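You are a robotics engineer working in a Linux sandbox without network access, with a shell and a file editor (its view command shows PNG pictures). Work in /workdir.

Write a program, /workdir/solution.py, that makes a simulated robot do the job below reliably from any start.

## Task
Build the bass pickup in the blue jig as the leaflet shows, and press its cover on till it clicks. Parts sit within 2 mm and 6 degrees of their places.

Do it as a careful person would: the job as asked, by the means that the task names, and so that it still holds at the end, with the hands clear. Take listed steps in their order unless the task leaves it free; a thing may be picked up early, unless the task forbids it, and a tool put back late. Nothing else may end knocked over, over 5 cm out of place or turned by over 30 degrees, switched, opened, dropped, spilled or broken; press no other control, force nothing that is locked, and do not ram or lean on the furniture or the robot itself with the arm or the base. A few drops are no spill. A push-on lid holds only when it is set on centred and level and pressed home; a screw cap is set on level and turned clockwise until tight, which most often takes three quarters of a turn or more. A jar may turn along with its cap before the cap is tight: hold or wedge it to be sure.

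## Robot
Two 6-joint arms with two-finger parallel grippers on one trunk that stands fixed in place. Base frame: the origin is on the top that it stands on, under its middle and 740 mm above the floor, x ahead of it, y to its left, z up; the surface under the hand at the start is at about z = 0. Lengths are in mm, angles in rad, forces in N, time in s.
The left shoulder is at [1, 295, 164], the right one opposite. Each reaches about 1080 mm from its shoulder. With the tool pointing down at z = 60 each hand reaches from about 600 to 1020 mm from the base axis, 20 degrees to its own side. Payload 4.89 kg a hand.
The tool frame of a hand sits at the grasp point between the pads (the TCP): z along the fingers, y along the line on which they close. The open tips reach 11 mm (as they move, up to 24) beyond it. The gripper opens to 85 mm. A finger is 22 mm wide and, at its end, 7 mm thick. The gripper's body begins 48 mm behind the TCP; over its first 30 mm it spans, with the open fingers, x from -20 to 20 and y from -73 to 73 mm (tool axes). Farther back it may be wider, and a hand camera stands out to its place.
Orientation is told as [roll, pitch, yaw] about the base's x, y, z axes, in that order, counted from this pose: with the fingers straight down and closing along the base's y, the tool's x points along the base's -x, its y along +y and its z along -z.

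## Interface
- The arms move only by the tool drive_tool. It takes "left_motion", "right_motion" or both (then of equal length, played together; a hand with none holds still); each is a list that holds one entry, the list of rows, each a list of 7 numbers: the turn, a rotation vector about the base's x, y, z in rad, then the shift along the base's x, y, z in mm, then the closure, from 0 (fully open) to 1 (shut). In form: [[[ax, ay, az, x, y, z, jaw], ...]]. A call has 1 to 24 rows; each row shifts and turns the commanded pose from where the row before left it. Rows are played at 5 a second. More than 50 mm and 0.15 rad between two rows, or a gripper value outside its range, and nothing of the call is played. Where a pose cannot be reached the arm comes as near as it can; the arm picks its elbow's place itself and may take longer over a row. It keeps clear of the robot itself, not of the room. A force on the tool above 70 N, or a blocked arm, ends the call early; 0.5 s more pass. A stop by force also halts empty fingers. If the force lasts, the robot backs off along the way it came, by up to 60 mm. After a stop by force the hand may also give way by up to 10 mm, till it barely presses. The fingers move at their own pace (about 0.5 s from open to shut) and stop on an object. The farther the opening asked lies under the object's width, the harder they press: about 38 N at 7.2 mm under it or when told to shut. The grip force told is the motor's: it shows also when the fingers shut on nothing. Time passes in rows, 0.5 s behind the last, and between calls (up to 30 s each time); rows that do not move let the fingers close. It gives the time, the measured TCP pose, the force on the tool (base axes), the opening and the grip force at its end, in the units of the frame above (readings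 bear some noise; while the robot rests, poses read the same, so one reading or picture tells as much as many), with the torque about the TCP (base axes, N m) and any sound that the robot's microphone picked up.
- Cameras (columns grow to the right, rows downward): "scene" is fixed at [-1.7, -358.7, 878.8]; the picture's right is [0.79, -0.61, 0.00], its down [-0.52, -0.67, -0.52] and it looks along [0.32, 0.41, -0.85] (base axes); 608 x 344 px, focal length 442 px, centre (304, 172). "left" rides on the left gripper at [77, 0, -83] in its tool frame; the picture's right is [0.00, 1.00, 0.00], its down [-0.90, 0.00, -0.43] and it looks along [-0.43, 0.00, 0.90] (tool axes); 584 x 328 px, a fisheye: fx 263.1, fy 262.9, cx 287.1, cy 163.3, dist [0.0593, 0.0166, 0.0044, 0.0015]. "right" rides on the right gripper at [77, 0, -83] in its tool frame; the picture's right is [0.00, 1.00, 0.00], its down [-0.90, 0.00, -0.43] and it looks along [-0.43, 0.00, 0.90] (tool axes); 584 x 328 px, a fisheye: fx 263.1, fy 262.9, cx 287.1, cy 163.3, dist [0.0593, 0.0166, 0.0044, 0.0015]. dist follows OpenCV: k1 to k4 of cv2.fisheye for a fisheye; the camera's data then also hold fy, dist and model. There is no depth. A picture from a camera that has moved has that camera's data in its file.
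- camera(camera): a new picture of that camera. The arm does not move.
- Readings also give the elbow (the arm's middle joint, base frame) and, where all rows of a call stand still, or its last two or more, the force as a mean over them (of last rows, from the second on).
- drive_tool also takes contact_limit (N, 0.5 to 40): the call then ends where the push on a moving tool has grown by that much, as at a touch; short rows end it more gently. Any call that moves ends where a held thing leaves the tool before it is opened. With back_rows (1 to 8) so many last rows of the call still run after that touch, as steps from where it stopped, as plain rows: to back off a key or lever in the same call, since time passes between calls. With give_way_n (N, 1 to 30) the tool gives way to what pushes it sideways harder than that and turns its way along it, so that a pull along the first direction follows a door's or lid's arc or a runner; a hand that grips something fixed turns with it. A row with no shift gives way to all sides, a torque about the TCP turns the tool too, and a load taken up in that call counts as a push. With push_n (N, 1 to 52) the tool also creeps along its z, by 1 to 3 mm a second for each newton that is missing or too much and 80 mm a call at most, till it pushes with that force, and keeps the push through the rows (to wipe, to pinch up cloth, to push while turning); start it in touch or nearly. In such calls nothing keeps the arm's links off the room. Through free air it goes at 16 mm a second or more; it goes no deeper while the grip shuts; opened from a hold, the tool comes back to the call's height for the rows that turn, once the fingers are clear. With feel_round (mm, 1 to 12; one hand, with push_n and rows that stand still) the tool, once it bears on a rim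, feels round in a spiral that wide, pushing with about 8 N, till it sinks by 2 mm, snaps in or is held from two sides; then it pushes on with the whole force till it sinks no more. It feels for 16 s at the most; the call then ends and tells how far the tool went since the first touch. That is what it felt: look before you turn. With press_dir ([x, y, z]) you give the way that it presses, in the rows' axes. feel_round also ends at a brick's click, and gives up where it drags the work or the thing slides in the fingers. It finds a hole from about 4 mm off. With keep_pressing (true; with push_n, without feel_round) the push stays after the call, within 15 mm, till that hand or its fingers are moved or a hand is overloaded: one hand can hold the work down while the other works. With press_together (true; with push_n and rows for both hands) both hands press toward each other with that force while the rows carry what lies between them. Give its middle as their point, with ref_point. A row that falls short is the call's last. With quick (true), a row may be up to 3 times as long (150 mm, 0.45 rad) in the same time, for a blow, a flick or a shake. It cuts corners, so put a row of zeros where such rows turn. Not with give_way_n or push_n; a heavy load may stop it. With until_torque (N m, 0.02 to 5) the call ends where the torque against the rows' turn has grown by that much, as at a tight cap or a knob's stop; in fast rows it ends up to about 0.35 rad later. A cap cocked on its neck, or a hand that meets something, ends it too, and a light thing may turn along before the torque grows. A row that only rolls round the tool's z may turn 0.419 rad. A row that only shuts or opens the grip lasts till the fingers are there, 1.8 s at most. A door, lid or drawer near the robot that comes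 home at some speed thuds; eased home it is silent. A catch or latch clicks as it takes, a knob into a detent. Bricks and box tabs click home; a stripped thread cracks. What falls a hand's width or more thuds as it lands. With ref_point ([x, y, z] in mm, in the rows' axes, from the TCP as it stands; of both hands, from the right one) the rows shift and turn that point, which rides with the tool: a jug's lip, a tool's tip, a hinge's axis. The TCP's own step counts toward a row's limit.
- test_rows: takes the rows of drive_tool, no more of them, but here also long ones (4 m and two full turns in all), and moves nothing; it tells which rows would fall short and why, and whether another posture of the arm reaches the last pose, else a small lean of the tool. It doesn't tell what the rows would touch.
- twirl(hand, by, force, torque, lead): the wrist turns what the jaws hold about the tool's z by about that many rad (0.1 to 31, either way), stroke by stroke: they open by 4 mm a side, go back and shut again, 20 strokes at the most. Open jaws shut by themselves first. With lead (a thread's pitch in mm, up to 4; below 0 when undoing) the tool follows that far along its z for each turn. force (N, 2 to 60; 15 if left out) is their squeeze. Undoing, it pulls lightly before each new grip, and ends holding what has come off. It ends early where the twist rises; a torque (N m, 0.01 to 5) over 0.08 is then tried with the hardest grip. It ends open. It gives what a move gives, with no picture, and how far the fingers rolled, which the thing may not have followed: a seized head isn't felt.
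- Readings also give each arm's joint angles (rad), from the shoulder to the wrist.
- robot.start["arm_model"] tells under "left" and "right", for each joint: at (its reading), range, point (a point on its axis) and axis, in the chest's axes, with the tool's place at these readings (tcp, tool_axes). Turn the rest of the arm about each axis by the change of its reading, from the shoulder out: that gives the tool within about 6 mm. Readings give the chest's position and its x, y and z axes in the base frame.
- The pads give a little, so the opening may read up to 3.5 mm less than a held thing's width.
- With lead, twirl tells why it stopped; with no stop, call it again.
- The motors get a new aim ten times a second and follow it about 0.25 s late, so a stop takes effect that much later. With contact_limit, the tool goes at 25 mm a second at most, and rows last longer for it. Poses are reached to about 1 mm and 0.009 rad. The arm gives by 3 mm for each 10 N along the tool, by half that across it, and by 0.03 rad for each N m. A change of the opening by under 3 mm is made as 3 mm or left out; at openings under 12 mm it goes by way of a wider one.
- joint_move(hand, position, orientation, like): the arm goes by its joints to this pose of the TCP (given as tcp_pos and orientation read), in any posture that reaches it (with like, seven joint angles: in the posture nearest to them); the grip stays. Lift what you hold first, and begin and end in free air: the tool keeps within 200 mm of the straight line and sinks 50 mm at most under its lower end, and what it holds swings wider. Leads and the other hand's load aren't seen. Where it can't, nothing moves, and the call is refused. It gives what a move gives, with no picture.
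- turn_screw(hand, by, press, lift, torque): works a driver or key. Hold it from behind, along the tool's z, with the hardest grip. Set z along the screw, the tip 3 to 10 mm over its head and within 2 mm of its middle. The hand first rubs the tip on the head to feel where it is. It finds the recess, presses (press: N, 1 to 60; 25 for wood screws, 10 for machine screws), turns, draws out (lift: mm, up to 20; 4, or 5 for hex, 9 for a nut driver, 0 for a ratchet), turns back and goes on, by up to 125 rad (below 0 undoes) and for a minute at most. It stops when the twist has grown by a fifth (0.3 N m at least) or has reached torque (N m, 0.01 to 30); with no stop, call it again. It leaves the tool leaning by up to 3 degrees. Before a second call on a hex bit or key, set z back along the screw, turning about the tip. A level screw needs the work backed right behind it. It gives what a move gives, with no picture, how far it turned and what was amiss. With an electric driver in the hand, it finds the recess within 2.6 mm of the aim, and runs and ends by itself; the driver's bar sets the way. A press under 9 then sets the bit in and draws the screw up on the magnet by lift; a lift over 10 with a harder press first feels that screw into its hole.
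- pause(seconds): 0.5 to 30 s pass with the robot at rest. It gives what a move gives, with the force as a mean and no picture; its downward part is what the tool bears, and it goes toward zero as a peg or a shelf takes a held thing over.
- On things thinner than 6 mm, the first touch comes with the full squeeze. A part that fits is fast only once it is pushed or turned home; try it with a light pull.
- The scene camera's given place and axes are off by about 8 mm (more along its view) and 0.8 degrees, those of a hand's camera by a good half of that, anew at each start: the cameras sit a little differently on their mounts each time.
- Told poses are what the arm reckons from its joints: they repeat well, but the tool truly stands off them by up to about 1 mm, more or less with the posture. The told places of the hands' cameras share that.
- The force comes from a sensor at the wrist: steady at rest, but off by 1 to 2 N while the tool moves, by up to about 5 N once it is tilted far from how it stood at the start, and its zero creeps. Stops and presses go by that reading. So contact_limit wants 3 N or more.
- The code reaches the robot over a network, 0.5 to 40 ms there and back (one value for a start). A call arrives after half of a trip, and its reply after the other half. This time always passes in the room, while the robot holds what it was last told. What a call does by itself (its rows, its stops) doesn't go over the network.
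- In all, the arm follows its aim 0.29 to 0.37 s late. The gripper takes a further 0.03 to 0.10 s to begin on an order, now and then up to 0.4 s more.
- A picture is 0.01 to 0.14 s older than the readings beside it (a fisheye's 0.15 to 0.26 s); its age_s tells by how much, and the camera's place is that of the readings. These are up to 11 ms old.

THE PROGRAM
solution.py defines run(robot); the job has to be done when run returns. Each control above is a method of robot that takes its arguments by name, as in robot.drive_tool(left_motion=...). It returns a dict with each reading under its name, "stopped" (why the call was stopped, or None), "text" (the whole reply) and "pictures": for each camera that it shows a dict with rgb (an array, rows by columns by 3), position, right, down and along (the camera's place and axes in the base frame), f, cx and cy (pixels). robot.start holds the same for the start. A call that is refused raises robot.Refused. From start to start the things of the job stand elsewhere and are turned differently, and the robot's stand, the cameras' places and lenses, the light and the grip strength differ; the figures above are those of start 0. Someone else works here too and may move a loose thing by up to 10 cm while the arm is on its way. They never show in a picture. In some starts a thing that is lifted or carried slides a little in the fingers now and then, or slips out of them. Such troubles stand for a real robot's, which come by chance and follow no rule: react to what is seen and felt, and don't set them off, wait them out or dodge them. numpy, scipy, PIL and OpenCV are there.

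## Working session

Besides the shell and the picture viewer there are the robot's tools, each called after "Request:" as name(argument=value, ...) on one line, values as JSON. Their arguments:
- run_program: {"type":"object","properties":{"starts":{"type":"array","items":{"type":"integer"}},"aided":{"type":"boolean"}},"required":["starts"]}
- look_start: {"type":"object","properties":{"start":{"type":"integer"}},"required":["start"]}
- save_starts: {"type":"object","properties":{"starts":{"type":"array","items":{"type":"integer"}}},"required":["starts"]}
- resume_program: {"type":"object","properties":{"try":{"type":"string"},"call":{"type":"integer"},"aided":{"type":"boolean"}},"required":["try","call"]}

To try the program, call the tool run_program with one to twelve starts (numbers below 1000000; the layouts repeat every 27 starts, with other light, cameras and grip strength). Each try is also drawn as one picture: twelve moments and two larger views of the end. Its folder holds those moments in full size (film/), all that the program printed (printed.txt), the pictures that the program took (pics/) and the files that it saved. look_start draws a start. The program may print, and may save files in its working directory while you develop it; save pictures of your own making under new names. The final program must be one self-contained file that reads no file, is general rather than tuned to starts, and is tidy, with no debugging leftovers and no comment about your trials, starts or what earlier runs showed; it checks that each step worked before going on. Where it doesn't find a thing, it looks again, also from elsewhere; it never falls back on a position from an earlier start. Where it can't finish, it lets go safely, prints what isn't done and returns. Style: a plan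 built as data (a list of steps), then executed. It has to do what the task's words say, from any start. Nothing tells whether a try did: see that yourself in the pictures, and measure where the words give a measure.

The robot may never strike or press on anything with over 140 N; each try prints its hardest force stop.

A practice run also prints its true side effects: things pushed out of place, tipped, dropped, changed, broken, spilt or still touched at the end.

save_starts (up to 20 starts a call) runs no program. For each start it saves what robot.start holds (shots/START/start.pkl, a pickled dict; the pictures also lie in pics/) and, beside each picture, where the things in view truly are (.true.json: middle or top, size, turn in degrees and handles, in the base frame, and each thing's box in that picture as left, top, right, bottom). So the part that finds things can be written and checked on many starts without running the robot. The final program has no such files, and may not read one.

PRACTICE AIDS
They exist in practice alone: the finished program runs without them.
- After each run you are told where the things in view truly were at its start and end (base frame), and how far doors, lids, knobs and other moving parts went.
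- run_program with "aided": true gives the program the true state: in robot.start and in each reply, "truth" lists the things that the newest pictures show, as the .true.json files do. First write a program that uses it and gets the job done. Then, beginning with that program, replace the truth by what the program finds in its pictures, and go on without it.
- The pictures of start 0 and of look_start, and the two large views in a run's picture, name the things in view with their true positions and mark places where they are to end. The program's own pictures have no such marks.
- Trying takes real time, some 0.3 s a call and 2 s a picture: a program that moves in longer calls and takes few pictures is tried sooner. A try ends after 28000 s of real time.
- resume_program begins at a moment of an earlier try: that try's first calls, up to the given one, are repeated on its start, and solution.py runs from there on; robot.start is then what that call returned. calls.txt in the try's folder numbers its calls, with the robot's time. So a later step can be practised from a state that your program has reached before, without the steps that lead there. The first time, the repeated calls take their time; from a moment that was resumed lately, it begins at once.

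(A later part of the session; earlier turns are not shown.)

```bash
cd /workdir; cat src/2_vision.py; sed -n 1,32p src/4_finding.py
```

```text
# ---------------------------------------------------------------- pictures

def camera_frame(picture):
    result = np.eye(4)
    axes = np.array([picture["right"], picture["down"], picture["along"]], float).T
    result[:3, :3] = Rotation.from_matrix(axes).as_matrix()
    result[:3, 3] = picture["position"]
    return result


def tint_of(picture):
    """The colour cast of a camera, from the greys in one of its pictures."""
    logs = np.log(cv2.GaussianBlur(np.asarray(picture["rgb"], np.float32), (0, 0), 1) + 1).reshape(-1, 3)
    logs = logs[(logs.min(1) > 3.5) & (logs.max(1) < 5.5)]
    casts, tint = logs - logs.mean(1, keepdims=True), np.zeros(3, np.float32)
    for radius in (0.25, 0.1, 0.06):
        tint = np.median(np.vstack([[tint], casts[norm(casts - tint, axis=1) < radius]]), 0)
    return np.exp(tint)


class View:
    """A picture with its lens, its place and the hand that shows in it."""

    def __init__(self, picture, arm=None, opening=85.0):
        self.rgb = np.asarray(picture["rgb"], np.float32)
        self.focal = np.array([picture["f"], picture.get("fy", picture["f"])])
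        self.centre = np.array([picture["cx"], picture["cy"]])
        self.bend = np.array(picture["dist"]) if picture.get("model") == "fisheye" else None
        self.told, self.arm, self.fingers = camera_frame(picture), arm, []
        self.slack = np.eye(4)
        self.edge_maps, self.outlines_only = {}, False
        if arm is not None:
            self.rgb = np.minimum(self.rgb / arm.tint, 255 / arm.tint.max())
            self.hand = self.told @ inv(arm.camera)
            grown = np.array(finger_boxes(opening)) + np.array([-1.0, 1.0])[:, None] * [1.2, 0.3, 1.2]
            self.fingers = [Thing(Shape("fingers", grown), self.hand)]

    @property
    def frame(self):
        return self.told if self.arm is None else self.told @ self.arm.mount @ self.slack

    @property
    def eye(self):
        return self.frame[:3, 3]

    def middle(self):
        """The point of the bench in the middle of the part of the picture that no finger hides."""
        way = self.frame[:3, :3] @ [0, -0.15, 1]
        return self.eye - way * self.eye[2] / min(way[2], -0.5)

    def project(self, points):
        place = self.frame
        local = (points - place[:3, 3]) @ place[:3, :3]
        aside = np.hypot(local[..., 0], local[..., 1]) + 1e-9
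        angle = np.arctan2(aside, local[..., 2])
        if self.bend is None:
            radius = np.tan(np.minimum(angle, 1.4))
        else:
            radius = angle * (1 + angle ** 2 * np.polyval(self.bend[::-1], angle ** 2))
        return local[..., :2] * (radius / aside)[..., None] * self.focal + self.centre

    def inside(self, pixels, border=4):
        size = np.array(self.rgb.shape[1::-1])
        within = ((pixels > border) & (pixels < size - 1 - border)).all(-1)
        return within if self.bend is None else within & (norm(pixels - self.centre, axis=-1) < 300)

    def shows(self, points, things=()):
        shown = self.inside(self.project(points))
        shown[shown] = ~hidden(points[shown], self.eye, [*things, *self.fingers])
        return shown

    def sees(self, points, things=()):
        """Which points it shows, and not behind the cloth."""
        column, row = np.clip(self.project(points).round(), 0, np.array(self.rgb.shape[1::-1]) - 1).astype(int).T
        return self.shows(points, things) & ~self.cloth[row, column]

    def sample(self, pixels, image=None, how=cv2.INTER_LINEAR):
        """The picture's values at a table of pixels."""
        return cv2.remap(self.rgb if image is None else image, pixels.astype(np.float32), None, how,
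                         borderMode=cv2.BORDER_REPLICATE)

    def edge_map(self, blur):
        if blur not in self.edge_maps:
            self.edge_maps[blur] = cv2.GaussianBlur(self.edge_map(0), (0, 0), blur) if blur else edge_map(self.rgb)
        return self.edge_maps[blur]

    def colours(self):
        """The logarithms of the red, the green and the blue."""
        return np.moveaxis(np.log(cv2.GaussianBlur(self.rgb, (0, 0), 1) + 8), 2, 0)

    def cloth(self):
        """Where the picture shows the red cloth."""
        red, green, blue = self.colours()
        return ndimage.binary_opening((red - green > 0.36) & (green - blue < 0.35 * (red - green)), np.ones((5, 5)))

    def blueness(self):
        """The same picture in black and white: white where it is blue."""
        red, _, blue = self.colours()
        result = copy.copy(self)
        result.rgb = np.dstack([np.interp(blue - red, [0.08, 0.2], [0, 255]).astype(np.float32)] * 3)
        result.edge_maps, result.outlines_only = {}, True
        return result

    def without(self, grounds, things):
        """The same picture, blind to the cloth, to things and to the known edges and empty holes of
        what they lie on."""
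        blind = self.cloth.astype(np.uint8)
        behind = apply(self.frame, [(0, 0, -500)])
        for thing in [*things, *self.fingers]:
            if thing not in grounds and not hidden(behind, self.eye, [thing])[0]:
                for outline in self.project(apply(thing.frame, face_outlines(thing.shape.boxes))):
                    cv2.fillPoly(blind, [outline.round().astype(np.int32)], 1)
        known = np.zeros(blind.shape + (2,), np.float32)
        for ground in grounds:
            for hole in ground.shape.holes:
                _, pixels, normals = trace(self, ground.frame, ring(*hole, POLE_RADIUS + 0.15, 16))
                clear = edge_support(self, pixels + np.array([-1, 0, 1])[:, None, None] * normals, normals, 0).max(0)
                if ndimage.uniform_filter1d(clear, 4, mode="wrap").min() > 0.5:
                    cv2.fillConvexPoly(blind, cv2.convexHull(pixels.round().astype(np.int32)), 1)
            edges = visible_edges(ground, self, grounds[1:])[0]
            ends = [self.project(apply(ground.frame, edges[:, :3] + 3.8 * side * edges[:, 3:6])) for side in SIDES]
            for start, end, (x, y) in zip(*ends, unit(ends[1] - ends[0])):
                cv2.line(known, (16 * start).astype(int), (16 * end).astype(int), (y * y - x * x, -2 * x * y), 3, shift=4)
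        edges = self.edge_map(0) * (1 - cv2.dilate(blind, np.ones((5, 5))))[..., None]
        result = copy.copy(self)
        result.edge_maps = {0: edges * ((unit(edges) * known).sum(2, keepdims=True) < 0.7)}
        return result


def edge_map(rgb):
    """For each pixel an edge's doubled direction, of length 1 for a clear edge and 0 for none or for
    the broad slope of a shadow."""
    image = cv2.GaussianBlur(np.log(rgb + 25), (0, 0), 0.8)
    across, down = slopes = [cv2.Sobel(image, -1, dx, 1 - dx, scale=1 / 8) for dx in (1, 0)]
    broad = sum(slope * cv2.GaussianBlur(slope, (0, 0), 4) for slope in slopes).sum(2)
    narrow = np.clip(1 - broad / ((across ** 2 + down ** 2).sum(2) + 1e-9), 0, 1)
    doubled = np.dstack([(across ** 2 - down ** 2).sum(2), 2 * (across * down).sum(2)]) * narrow[..., None] ** 2
    return doubled / (norm(doubled, axis=2, keepdims=True) + 0.022 ** 2)


def facing(shape, frames, eye):
    """The frames of a round shape turned about its axis, and end for end, to face the eye."""
    if not shape.round:
        return frames
    toward = eye - frames[..., :3, 3]
    axis = frames[..., :3, 2] * np.sign((frames[..., :3, 2] * toward).sum(-1, keepdims=True))
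    side = unit(np.cross(axis, toward))
    result = frames.copy()
    result[..., :3, :3] = np.stack([np.cross(side, axis), side, axis], -1)
    return result


def trace(view, frames, edges):
    """Edge samples as points in space, as pixels and as unit normals in the picture."""
    points = apply(frames, edges[:, :3])
    pixels = view.project(points)
    along = unit(view.project(apply(frames, edges[:, :3] + 0.1 * edges[:, 3:6])) - pixels)
    return points, pixels, along[..., ::-1] * [-1, 1]


def visible_edges(thing, view, others):
    place = facing(thing.shape, thing.frame, view.eye)
    screens = [other for other in others if other is not thing] + ([] if thing.shape.round else [thing])
    points = apply(place, thing.shape.edges[:, :3])
    shown = view.shows(points, screens)
    if view.outlines_only:
        shown &= ~hidden(2 * points - view.eye, view.eye, [thing])
    return thing.shape.edges[shown], place


def find_edges(view, pixels, normals, reach):
    """How far along each normal the picture's edge lies, and how clear it is (0 to 1)."""
    offsets = np.arange(-reach - 1, reach + 1.01, 0.25)
    along = normals[:, ::-1] * [-1, 1]
    profile = np.mean([view.sample((pixels + side * along)[:, None] + normals[:, None] * offsets[:, None],
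                                   how=cv2.INTER_CUBIC) for side in (-1.2, 0, 1.2)], 0)
    slope, offsets = norm(profile[:, 6:] - profile[:, :-6], axis=2) / 1.5, offsets[3:-3]
    peaks = (slope[:, 1:-1] >= slope[:, :-2]) & (slope[:, 1:-1] > slope[:, 2:])
    merit = peaks * slope[:, 1:-1] * np.exp(-0.5 * (offsets[1:-1] / reach) ** 2)
    best, rows = merit.argmax(1) + 1, np.arange(len(pixels))
    before, top, after = (slope[rows, best + k] for k in (-1, 0, 1))
    fine = np.clip(0.5 * (before - after) / np.minimum(before - 2 * top + after, -1e-6), -1, 1)
    level = top / (norm(profile[rows, best + 3], axis=1) + 60)
    return offsets[best] + 0.25 * fine, np.clip((level - 0.015) / 0.035, 0, 1) * (merit.max(1) > 0)


def crowded(pixels, normals, all_pixels, all_normals):
    """Which samples have a parallel edge so near that the two blur into one."""
    apart = all_pixels[None] - pixels[:, None]
    across = abs((apart * normals[:, None]).sum(2))
    parallel = abs(normals @ all_normals.T) > 0.96
    return (parallel & (across > 0.5) & (across < 2.4) & (norm(apart, axis=2) < 7)).any(1)


def measure(group, view, others, reach):
    """Compare the drawings of things with a picture: points, their misses in pixels, weights and
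    the change of each miss with a shift of its point."""
    traced = []
    for thing in group:
        edges, place = visible_edges(thing, view, [*group, *others])
        traced.append((*trace(view, place, edges), edges[:, 6]))
    points, pixels, normals, shares = (np.concatenate(column) for column in zip(*traced))
    if not len(points):
        return points, np.zeros(0), np.zeros(0), points
    miss, weight = find_edges(view, pixels, normals, reach)
    weight = weight * shares * np.where(crowded(pixels, normals, pixels, normals), 0.3, 1)
    slopes = np.stack([((view.project(points + 0.01 * axis) - pixels) * normals).sum(1) / 0.01
                       for axis in np.eye(3)], 1)
    return points, miss, weight, slopes


def levers(place, points, slopes):
    """How the misses change as the points are nudged in the axes of a frame."""
    return np.hstack([slopes @ place[:3, :3], np.cross(points - place[:3, 3], slopes) @ place[:3, :3]])


def trust(miss, weight, reach):
    return weight / (1 + (miss / max(0.4, reach / 4)) ** 2)


def fit(group, views, spread, others=(), reaches=(2.5, 2, 1.5, 1.25, 1.25), expected=None):
    """Move things, as one piece, onto the edges in the pictures. `spread` tells how far the first
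    may lie from where it is expected, along and about its own axes."""
    lead = group[0]
    expected = lead.frame if expected is None else expected
    stiffness = 1 / np.array(spread, float) ** 2
    for reach in reaches:
        matrix, vector = np.diag(stiffness), stiffness * step_between(lead.frame, expected)
        for view in views:
            points, miss, weight, slopes = measure(group, view, others, reach)
            rows = levers(lead.frame, points, slopes)
            weighted = rows.T * trust(miss, weight, reach)
            matrix, vector = matrix + weighted @ rows, vector + weighted @ miss
        shift(group, lead.frame @ nudge(np.linalg.solve(matrix, vector)))


def shift(group, new_frame):
    """Put the first thing of a group at a new frame and take the others along."""
    change = new_frame @ inv(group[0].frame)
    for thing in group:
        thing.frame = change @ thing.frame


def agreement(group, views, others=(), within=1.0):
    """The share of the visible edges of things that the pictures bear out to within some pixels, on
    their poorer way: lengthwise or crosswise."""
    found, count = np.zeros(2), np.zeros(2)
    for thing, view in itertools.product(group, views):
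        edges, place = visible_edges(thing, view, others)
        if len(edges):
            _, pixels, normals = trace(view, place, edges)
            miss, weight = find_edges(view, pixels, normals, within + 0.5)
            parallel = edge_support(view, pixels[None], normals[None], 0)[0] > 0.1
            found += ((abs(miss) < within) * np.minimum(2 * weight, 1) * parallel) @ edges[:, 3:5] ** 2
            count += (edges[:, 3:5] ** 2).sum(0)
    return (found / np.maximum(count, 0.25 * (group[0].shape.edges[:, 3:5] ** 2).sum(0))).min()


def edge_support(view, pixels, normals, blur):
    doubled = view.sample(pixels, view.edge_map(blur))
    return (doubled[..., 0] * (normals[..., 0] ** 2 - normals[..., 1] ** 2)
            + doubled[..., 1] * 2 * normals[..., 0] * normals[..., 1])


def support(thing, frames, views, others, blur, most=120):
    """For each of many frames near a thing's own, how well its edges would lie on the pictures'."""
    total = np.zeros(len(frames))
    for view in views:
        edges, _ = visible_edges(thing, view, others)
        if len(edges):
            picked = edges[np.linspace(0, len(edges) - 1, min(most, len(edges))).astype(int)]
            _, pixels, normals = trace(view, facing(thing.shape, frames, view.eye), picked)
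            total += edge_support(view, pixels, normals, blur) @ picked[:, 6] * len(edges) / len(picked)
    return total


def home_in(thing, views, spread, others=(), rounds=4, tries=700):
    """Search round a thing's frame, ever more narrowly, for the one that the pictures support best."""
    random = np.random.default_rng(0)
    spread = np.array(spread, float)
    middle, scatter = np.zeros(6), np.diag(spread ** 2)
    for blur in np.geomspace(2.0, 0.7, rounds).round(1):
        steps = random.multivariate_normal(middle, scatter, tries)
        steps[0] = middle
        merit = support(thing, thing.frame @ nudge(steps), views, others, blur)
        best = steps[np.argsort(-merit)[:tries // 35]]
        middle = best[0]
        scatter = (best - middle).T @ (best - middle) / len(best) + np.diag((0.04 * spread) ** 2)
    thing.frame = thing.frame @ nudge(middle)


def calibrate(arm, views, targets, others, reaches):
    """Find how the camera truly sits on its mount, from views of things that stand on the bench."""
    stiffness = 1 / np.r_[[8, 8, 8, 0.02, 0.02, 0.02], np.tile([20, 20, 0.01, 1e-5, 1e-5, 0.1], len(targets)),
                          np.tile([0.3, 0.3, 0.3, 0.0012, 0.0012, 0.0012], len(views))] ** 2
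    for reach in reaches:
        state = np.concatenate([step_between(np.eye(4), arm.mount), np.zeros(6 * len(targets))]
                               + [step_between(np.eye(4), view.slack) for view in views])
        matrix, vector = np.diag(stiffness), -stiffness * state
        for (k, view), (j, target) in itertools.product(enumerate(views), enumerate(targets)):
            points, miss, weight, slopes = measure([target], view, [*targets, *others], reach)
            rows = np.zeros((len(points), len(state) // 6, 6))
            rows[:, 0] = -levers(view.frame, points, slopes)
            rows[:, 1 + j] = levers(target.frame, points, slopes)
            rows[:, 1 + len(targets) + k] = rows[:, 0] * (reach <= 4)
            rows = rows.reshape(len(points), len(state))
            weighted = rows.T * trust(miss, weight, reach)
            matrix, vector = matrix + weighted @ rows, vector + weighted @ miss
        steps = iter(nudge(np.linalg.solve(matrix, vector).reshape(-1, 6)))
        arm.mount = arm.mount @ next(steps)
        for target in targets:
            target.frame = target.frame @ next(steps)
        for view in views:
            view.slack = view.slack @ next(steps)


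class Chart:
    """A level grid, onto which pictures are laid to search them at a true scale."""

    def __init__(self, middle, half, cell):
        self.xs, self.ys = (np.arange(-h, h + cell / 2, cell) + m for m, h in zip(middle, half))
        self.cell = cell

    def points(self, z):
        x, y = np.meshgrid(self.xs, self.ys, indexing="ij")
        return np.dstack([x, y, np.full(x.shape, float(z))])

    def lay(self, view, z, things=()):
        """The picture as it would look from straight above, and where it tells anything."""
        points = self.points(z)
        coarse = points[::4, ::4]
        clear = view.shows(coarse.reshape(-1, 3), things).reshape(coarse.shape[:2])
        clear = np.kron(ndimage.binary_erosion(clear, border_value=1), np.ones((4, 4), bool))
        return view.sample(view.project(points), how=cv2.INTER_CUBIC).clip(0, 255), clear[:len(self.xs), :len(self.ys)]

    def stamp(self, points, values, size):
        """A square kernel with values put at level offsets from its middle."""
        half = int(size / self.cell) + 2
        kernel = np.zeros((2 * half + 1, 2 * half + 1), np.float32)
        cells = np.round(points[:, :2] / self.cell).astype(int) + half
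        np.add.at(kernel, tuple(cells.T), values)
        return kernel

    def peaks(self, merit, least, apart, most):
        """The cells of the highest separate peaks."""
        tops = (merit == ndimage.maximum_filter(merit, 2 * int(apart / self.cell) + 1)) & (merit > least)
        return sorted(zip(*np.nonzero(tops)), key=lambda cell: -merit[cell])[:most]


def slide(image, kernel):
    return cv2.filter2D(image, -1, kernel, borderType=cv2.BORDER_CONSTANT)


def match_outline(shape, view, chart, foot):
    """The likeliest level frames of a shape in one picture, by its top edges. Those that run
    crosswise count as much as those that run lengthwise, however few they are."""
    top = np.bincount(np.round(shape.edges[:, 2]).astype(int)).argmax()
    edges = shape.edges[abs(shape.edges[:, 2] - top) < 1]
    weights = (edges[:, 3:5] ** 2 / (edges[:, 3:5] ** 2).sum(0)).mean(1)
    image, clear = chart.lay(view, foot + top)
    clear = clear & view.sample(view.project(chart.points(foot + top)), view.edge_map(0)).any(2)
    doubled = cv2.GaussianBlur(edge_map(image) * clear[..., None], (0, 0), 1.0)
    size, yaws, merits = norm(edges[:, :2], axis=1).max(), np.arange(0, np.pi, 0.06), []
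    for yaw in yaws:
        points = apply(frame(yaw=yaw), edges[:, :3])
        turn = 2 * (np.arctan2(edges[:, 4], edges[:, 3]) + yaw)
        merits.append(slide(doubled[..., 0], chart.stamp(points, np.cos(turn) * weights, size))
                      - slide(doubled[..., 1], chart.stamp(points, np.sin(turn) * weights, size)))
    merit, best = np.max(merits, 0), np.argmax(merits, 0)
    return [(merit[i, j], frame(chart.xs[i], chart.ys[j], foot, yaw=yaws[best[i, j]]))
            for i, j in chart.peaks(merit, 0.2, 10, 8)]


def find_trays(views):
    """The bench's frame, roughly, from where the pictures show two wooden trays; else None."""
    chart = Chart((380, 0), (330, 750), 5)
    wood, seen = 0, 0
    for view in views:
        image, clear = chart.lay(view, TRAY_TOP)
        red, green, blue = np.moveaxis(np.log(image + 5), 2, 0)
        warm = red - blue - np.percentile((red - blue)[clear], 35) if clear.any() else red * 0
        wood = wood + clear * ((warm > 0.35) & (green - blue > 0.45 * (red - blue)))
        seen = seen + clear
    vote = (np.minimum(1.5 * wood / np.maximum(seen, 1), 1) - 0.3 * (seen > 0)).astype(np.float32)
    grid = Chart((0, 0), (160, 315), 5).points(TRAY_TOP - 1).reshape(-1, 3)
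    gap = gaps(grid, [Thing(TRAYS, np.eye(4))])
    values = np.where(gap < 0, 1.0, np.where(gap < 25, -1.0, 0.0)) / (gap < 0).sum()
    merit = slide(vote, chart.stamp(grid, values, 320))
    merit[chart.xs < 220] = 0
    for i, j in chart.peaks(merit, 0.25, 100, 1):
        return frame(chart.xs[i], chart.ys[j])
    return None


def find_blue_jig(views, chart, screens):
    """The jig's frame, give or take half a turn, from where the pictures show its blue; else None."""
    views = [view.blueness() for view in views]
    blue, seen = 0, 0
    for image, clear in (chart.lay(view, 15, screens) for view in views):
        blue, seen = blue + clear * (image[..., 0] / 127.5 - 1), seen + clear
    vote = (blue / np.maximum(seen, 1)).astype(np.float32)
    grid = Chart((0, 0), (110, 75), chart.cell).points(0).reshape(-1, 3)
    out = (abs(grid[:, :2]) - JIG.high[:2]).max(1)
    margin, around = (out < -2) & (out > -18), (out > 6) & (out < 22)
    values, yaws = (margin / margin.sum() - around / around.sum()) / 2, np.arange(0, np.pi, 0.06)
    merits = [slide(vote, chart.stamp(apply(frame(yaw=yaw), grid), values, 140)) for yaw in yaws]
    for i, j in chart.peaks(np.max(merits, 0), 0.72, 100, 1):
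        jig = Thing(JIG, frame(chart.xs[i], chart.ys[j], yaw=yaws[np.argmax(merits, 0)[i, j]]))
        fit([jig], views, (8, 8, 0.01, 1e-5, 1e-5, 0.08), screens, (12, 8, 6, 4, 3))
        return jig.frame
    return None
# ---------------------------------------------------------------- finding things in pictures

# How far a thing may be from a guess, along and about its own axes.
LYING_LEVEL = (2.5, 2.5, 0.3, 0.003, 0.003, 0.04)
LYING_ASKEW = (3, 3, 3, 0.12, 0.08, 0.05)
LYING_TUMBLED = (3, 3, 3, 0.2, 0.12, 0.05)


def views_of(thing, views, others=(), most=4):
    """The pictures that show a thing best."""
    def worth(view):
        return len(visible_edges(thing, view, others)[0]) / norm(view.eye - thing.position) ** 2
    ranked = sorted(((worth(view), k) for k, view in enumerate(views)), reverse=True)
    return [views[k] for value, k in ranked[:most] if value > 0.15 * ranked[0][0]]


def colour_of(thing, view, others):
    points = apply(thing.frame, thing.shape.face)
    points = points[view.shows(points, [other for other in others if other is not thing])]
    return np.median(view.sample(view.project(points)[None])[0], 0) if len(points) > 3 else None


def has_its_colour(thing, views, others=()):
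    """Whether a thing's top has the right colour in any picture; glare may spoil it in some."""
    for colour in (colour_of(thing, view, others) for view in views):
        if colour is not None:
            red, green, blue = np.log(colour + 10)
            grey = abs(red - blue) < 0.2
            if {PLATE: green - blue > 0.5 and red - green < 0.48 * (green - blue),
                    SPACER: grey and colour[1] > 120, COVER: colour[1] < 100}.get(thing.shape.kind, grey):
                return True
    return False
```

```bash
cd /workdir; cat dev.py; cat build.py; cat t51.py
```

```text
# ---- development hooks
import pickle, time, io, os, glob, traceback, base64, zlib
np.set_printoptions(suppress=True,precision=2,linewidth=200)
ARMED=[]; STEP=[0]; LOGF=open('log.txt','w'); NCALL=[0]; VLOG=[]; TRUTH=[None]; LASTPIC=[None]
def say(*a): print(*a,file=LOGF,flush=True)
SHAPES={s.name:s for s in (JIG,PLATE,SPACER,MAGNET,COIL,COVER,POLE,TRAYS,FURNITURE,LEAFLET,BENCH_TOP,TRUNK,ARM_FOOT)}
class Spy:
    def __init__(s,r): s.r=r; s.start=r.start; s.Refused=r.Refused
    def __getattr__(s,n):
        def f(**k):
            let_go=False
            if n=='drive_tool' and ARMED and ARMED[0].arm.held:
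                key=ARMED[0].arm.name+'_motion'; rows=[list(r) for r in k[key][0]]
                if ARMED[1]<0.2*len(rows)+0.3 and 'push_n' not in k:
                    r=min(int(ARMED[1]/0.2),len(rows)-1); jaw=rows[0][6]; rows=rows[:r+3]
                    for row in rows[r:]: row[6]=max(jaw-18/85,0)
                    k={key:[rows]}; let_go=True; say(' DROP at row',r); ARMED.clear()
                else: ARMED[1]-=0.2*len(rows)+0.5
            elif n=='drive_tool': ARMED.clear()
            NCALL[0]+=1; rep=getattr(s.r,n)(**k)
            if let_go:
                NCALL[0]+=1; rep=dict(s.r.drive_tool(**{key:[[[0,0,0,0,0,0,jaw]]]})); rep['stopped']='it left the tool (practice)'
            if n=='camera': LASTPIC[0]=rep['pictures'][k['camera']]
            if rep.get('truth'): TRUTH[0]=rep['truth']
            if n=='drive_tool':
                h='left' if 'left_motion' in k else 'right'; rows=np.array(k[h+'_motion'][0]); o=' '.join(f'{a[:2]}={b}' for a,b in k.items() if 'motion' not in a)
                extra=[l for l in rep['text'].splitlines() if not l.startswith(('time','left_','right_','chest','stopped in','right joints','left joints'))]
                say(f'   #{NCALL[0]} {h[0]} n{len(rows)} d',rows[:,3:6].sum(0),o or '','->',np.array(rep[h+'_tcp_pos']),(np.array(rep[h+'_orientation'])*1000).round().astype(int),'F',np.array(rep[h+'_contact_force']),'w',rep[h+'_width'],('STOP' if "row's line" in rep['stopped'] else rep['stopped']) if rep['stopped'] else '',extra or '')
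            if n=='test_rows' and 'short' in rep['text']: say('   test:',rep['text'][:200])
            return rep
        return f
class Pk(pickle.Pickler):
    def persistent_id(s,o):
        if isinstance(o,Shape) and SHAPES.get(o.name) is o: return 'S'+o.name
        if isinstance(o,Spy): return 'robot'
        if isinstance(o,type) and o.__name__ in('Job','Scout','Rig','Arm','Thing','Shape','View'): return 'C'+o.__name__
def save_state(job,name):
    views=job.views; rd=job.rig.reading; job.rig.reading={k:v for k,v in rd.items() if k!='pictures'}
    job.views=[]
    for v in views:
        w=copy.copy(v); w.rgb=cv2.imencode('.jpg',v.rgb.astype(np.uint8),[1,97])[1]; w.edge_maps={}; w.__dict__.pop('cloth',0); job.views.append(w)
    try:
        def flat(o): return o
        with open(name,'wb') as f: DevPk(f).dump(job)
    finally: job.views=views; job.rig.reading=rd
def _make(name,d):
    o=object.__new__(globals()[name]); return o
class DevPk(Pk):
    def reducer_override(s,o):
        if type(o).__name__ in('Job','Scout','Rig','Arm','Thing','Shape','View') and not isinstance(o,type):
            return (object.__new__,(type(o),),o.__dict__)
        return NotImplemented
def load_state(data,robot):
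    class U(pickle.Unpickler):
        def persistent_load(s,p): return robot if p=='robot' else SHAPES[p[1:]] if p[0]=='S' else globals()[p[1:]]
    job=U(io.BytesIO(data)).load()
    for v in job.views: v.rgb=cv2.imdecode(v.rgb,1).astype(np.float32)
    return job
def draw(view,things,name,scale=2):
    im=cv2.resize(view.rgb.clip(0,255).astype(np.uint8),None,fx=scale,fy=scale,interpolation=cv2.INTER_CUBIC)
    for t in things:
        if len(t.shape.edges):
            e,pl=visible_edges(t,view,things)
            if len(e):
                for p in view.project(apply(pl,e[:,:3])): cv2.circle(im,tuple(int(x) for x in np.round((p+.5)*scale-.5)),0,(255,0,255) if t.shape is not POLE else (0,255,0),-1)
    cv2.imwrite(name,im[...,::-1],[1,90])
def wrap_method(cls,name,after):
    old=getattr(cls,name)
    def f(self,*a,**k):
        r=old(self,*a,**k); after(self,r,*a); return r
    setattr(cls,name,f)
def P(f): 
    p=np.r_[f[:3,3],np.degrees(Rotation.from_matrix(f[:3,:3]).as_euler('xyz'))] if abs(f[2,0])<.99 else np.r_[f[:3,3],np.degrees(attitude_of(f))]
    return p
def snap(job,tag):
    v=job.views[-1]; draw(v,job.screens(),f'o{NCALL[0]:03d}_{tag}.jpg')
    VLOG.append(dict(pic={**LASTPIC[0],'rgb':cv2.imencode('.jpg',np.asarray(LASTPIC[0]['rgb'],np.uint8),[1,97])[1]},call=NCALL[0],tag=tag,opening=job.rig.width(job.arm),arm=job.arm.name,mount=job.arm.mount,grip=job.arm.grip,things=[(t.shape.name,t.frame,t is job.arm.held,t in job.built.values()) for t in job.rig.loose if t.shape.name!='cloth']))
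def a_sight(job,r,step,*a):
    v=job.views[-1]; o=job.screens(); snap(job,'sight')
    say(f' sight #{NCALL[0]} grip',P(job.arm.grip),'ag',round(agreement([job.arm.held],[v],o),2),'jig',P(job.built['jig'].frame),round(agreement(list(job.built.values()),[v],o),2),'off seat',P(inv(job.seat_of(step))@job.arm.held.frame))
wrap_method(Job,'sight',a_sight)
def a_look(job,r): job.views=[r]
wrap_method(Scout,'look',a_look)
wrap_method(Job,'feel_top',lambda job,r,*a: say(' feel_top',round(r,2)))
def a_confirm(job,r,thing):
    snap(job,'confirm'); say(f' confirm #{NCALL[0]}',thing.shape.name,r,P(thing.frame),round(agreement([thing],job.views[-1:],job.screens(thing)),2))
wrap_method(Job,'confirm',a_confirm)
def a_check(job,r,step,thing):
    snap(job,'seat'); say(f' seat #{NCALL[0]}',r,P(inv(job.seat_of(step))@thing.frame),np.round(job.note,2))
wrap_method(Job,'looks_seated',a_check)
wrap_method(Job,'tamp',lambda job,r,step: say(' tamp',r,np.array(job.felt)))
def a_watch(job,r):
    if getattr(job,'slide',None): say(' slide?',np.round(job.slide[:2],2),P(job.slide[2]),'taken',P(job.arm.taken)); job.slide=None
wrap_method(Job,'watch_grip',a_watch)
def a_insert(job,r,step,aside):
    s=job.seat_poses(step)[0]; e=job.rig.pose(job.arm)-s
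    say(' insert',r,aside,'err',job.seat_of(step)[:3,:3].T@e[:3],np.degrees(e[3:]),'lowest',job.lowest(s))
wrap_method(Job,'insert',a_insert)
wrap_method(Job,'go_to_grasp',lambda job,r,thing,*a: say(' grasp',job.arm.name,'at',P(thing.frame),*(('cost',round(r.cost,1),P(r.hand),r.width,r.opening,r.direct) if r else ('NONE',))))
wrap_method(Job,'inspect',lambda job,r,pole,*a: say(' inspect',round(r,2),len(pole.views),P(pole.frame)))
wrap_method(Job,'search',lambda job,r,shape,point: say(' search',shape.name,point,'missing',job.missing(shape),[P(t.frame) for t in job.stock(shape)][-1:]))
wrap_method(Job,'set_down',lambda job,r: say(' set_down',P(frame(*job.arm.aim))))
def a_survey(job,r):
    say('mount',P(job.arm.mount))
    for t in job.rig.loose: say('  ',t.shape.name,P(t.frame))
    say('bench',P(job.rig.bench.frame),'cloth',[np.r_[c.shape.low,c.shape.high].round() for c in job.rig.cloth])
wrap_method(Job,'survey',a_survey)
_print=print
def print(*a,**k):
    if 'file' not in k: _print('!!',*a,file=LOGF,flush=True)
    _print(*a,**k)
_build=Job.build
def build(job,step):
    k=PLAN.index(step)
    STEP[0]=k
    if k>=STOP_AT: raise SystemExit
    if SAVE: save_state(job,f'state{k:02d}.pkl')
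    say(f'== {k} {step.name} after call {NCALL[0]} t={job.rig.reading["time"]} cpu={time.process_time():.0f}')
    return _build(job,step)
Job.build=build
STOP_AT=99; SAVE=True; RESUME=None; ASIDE={}; DROP={}
wrap_method(Job,'gauge_pole',lambda job,r: say(' gauge shift',P(job.arm.grip)-P(job.arm.taken)))
_insert=Job.insert
def insert(job,step,aside):
    k=PLAN.index(step)
    if k in ASIDE: aside=ASIDE.pop(k); say(' INJECT aside',aside)
    return _insert(job,step,aside)
Job.insert=insert
def a_hold(job,r,*a):
    if STEP[0] in DROP: ARMED[:]=[job,DROP.pop(STEP[0])]
wrap_method(Job,'hold',a_hold)
wrap_method(Job,'review',lambda job,r,shape: say(' review',shape.name,'missing',job.missing(shape),'poles missing',job.missing(POLE)))
def a_seek(job,r,shape,*a):
    if shape is not POLE and job.stock(shape) and a[0]:
        t=job.stock(shape)[-1]; say(' seek',shape.name,'missing',job.missing(shape),'tumbled' if t.shape is not shape else '',P(t.frame),round(agreement([t],views_of(t,a[0]),job.screens(t)),2))
wrap_method(Job,'seek',a_seek)
wrap_method(Job,'drag',lambda job,r,thing,way: say(' drag from',P(thing.frame),'by',way))
DROPS=(0,0)
_run=run
def run(robot):
    spy=Spy(robot)
    rnd=np.random.default_rng(int(abs(np.sum(robot.start['right_tcp_pos'])*10+np.sum(robot.start['left_tcp_pos'])*70)))
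    for k in [*rnd.choice([0,1,2,3,4,5,6,17],DROPS[0],replace=False),*rnd.choice(np.arange(7,17),DROPS[1],replace=False)]: DROP[int(k)]=round(rnd.uniform(1,6),1)
    say('DROP',DROP)
    try:
        if RESUME:
            path,k,NCALL[0]=RESUME; job=load_state(open(path,'rb').read(),spy)
            job.rig.reading={**job.rig.reading,**{a:b for a,b in robot.start.items() if a!='pictures'}}
            job.__dict__.setdefault('failed',[]); job.__dict__.setdefault('mishaps',[]); job.part=None; job.rig.clicked=False
            for step in PLAN[k:]: job.build(step)
            job.withdraw()
        else: _run(spy)
    except SystemExit: pass
    except Exception: say(traceback.format_exc()); _print(traceback.format_exc()[-150:])
    import resource; say('END calls',NCALL[0],'cpu',round(time.process_time()),'MB',resource.getrusage(0).ru_maxrss//1024)
    pickle.dump(VLOG,open('vlog.pkl','wb'))
"""python build.py [devfile.py ...] : concatenates src into solution.py (with dev files appended)."""
import sys,glob
def source(): return '\n\n'.join(open(f).read().strip('\n')+'\n' for f in sorted(glob.glob('/workdir/src/[0-9]_*.py')))
if __name__=='__main__':
    s=source()+''.join('\n\n'+open(f).read() for f in sys.argv[1:])
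    compile(s,'solution.py','exec'); open('/workdir/solution.py','w').write(s); print(len(s.splitlines()),'lines')
"""dry run of all steps with a fake robot, vision stubbed"""
from rep import *
R=Run(sys.argv[1]); job=R.state(0); st=pickle.load(open('shots/0/start.pkl','rb'))
class F2(Fake):
    n=0
    def drive_tool(s,**k):
        r=Fake.drive_tool(s,**k); s.n+=1; n=job.arm.name
        w=getattr(job,'want',0)
        if k.get(n+'_motion') and min(abs(r[n+'_width']-(w-8)),abs(r[n+'_width']-(w-4.6)))<0.01: r[n+'_width']=s.rd[n+'_width']=w
        if 'contact_limit' in k: pass
        return r
fk=F2(st); fk.rd.update(job.rig.reading); job.rig.robot=fk
job.confirm=lambda t:True; job.refit=lambda v,p:True; job.look=lambda:None; job.sight=lambda *a:True
job.watch_grip=job.gauge_pole=lambda:None; job.inspect=lambda *a:0.5
def check(step,thing): thing.frame=job.seat_of(step); return True
job.check_seat=check; job.relocate=lambda t,p: print('    relocate',P(t.frame)); job.review=lambda s: print('    REVIEW',[P(t.frame) for t in job.stock(s)]); job.drag=lambda t,w: (print('    DRAG',P(t.frame),w), setattr(t,'frame',frame(*w)@t.frame))
for a in job.rig.arms.values(): a.calibrated=True
take=job.take
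def t(thing,grasp): job.want=grasp.width; print('   ',job.arm.name,P(thing.frame),'hand',P(inv(thing.frame)@grasp.hand),grasp.width,grasp.opening,round(grasp.cost,1),grasp.direct); take(thing,grasp)
job.take=t
sd=job.set_down
def s(): sd(); print('    set down')
job.set_down=s
for step in PLAN:
    t0=time.time(); job.build(step); print(step.name,fk.n,round(time.time()-t0,1))
```

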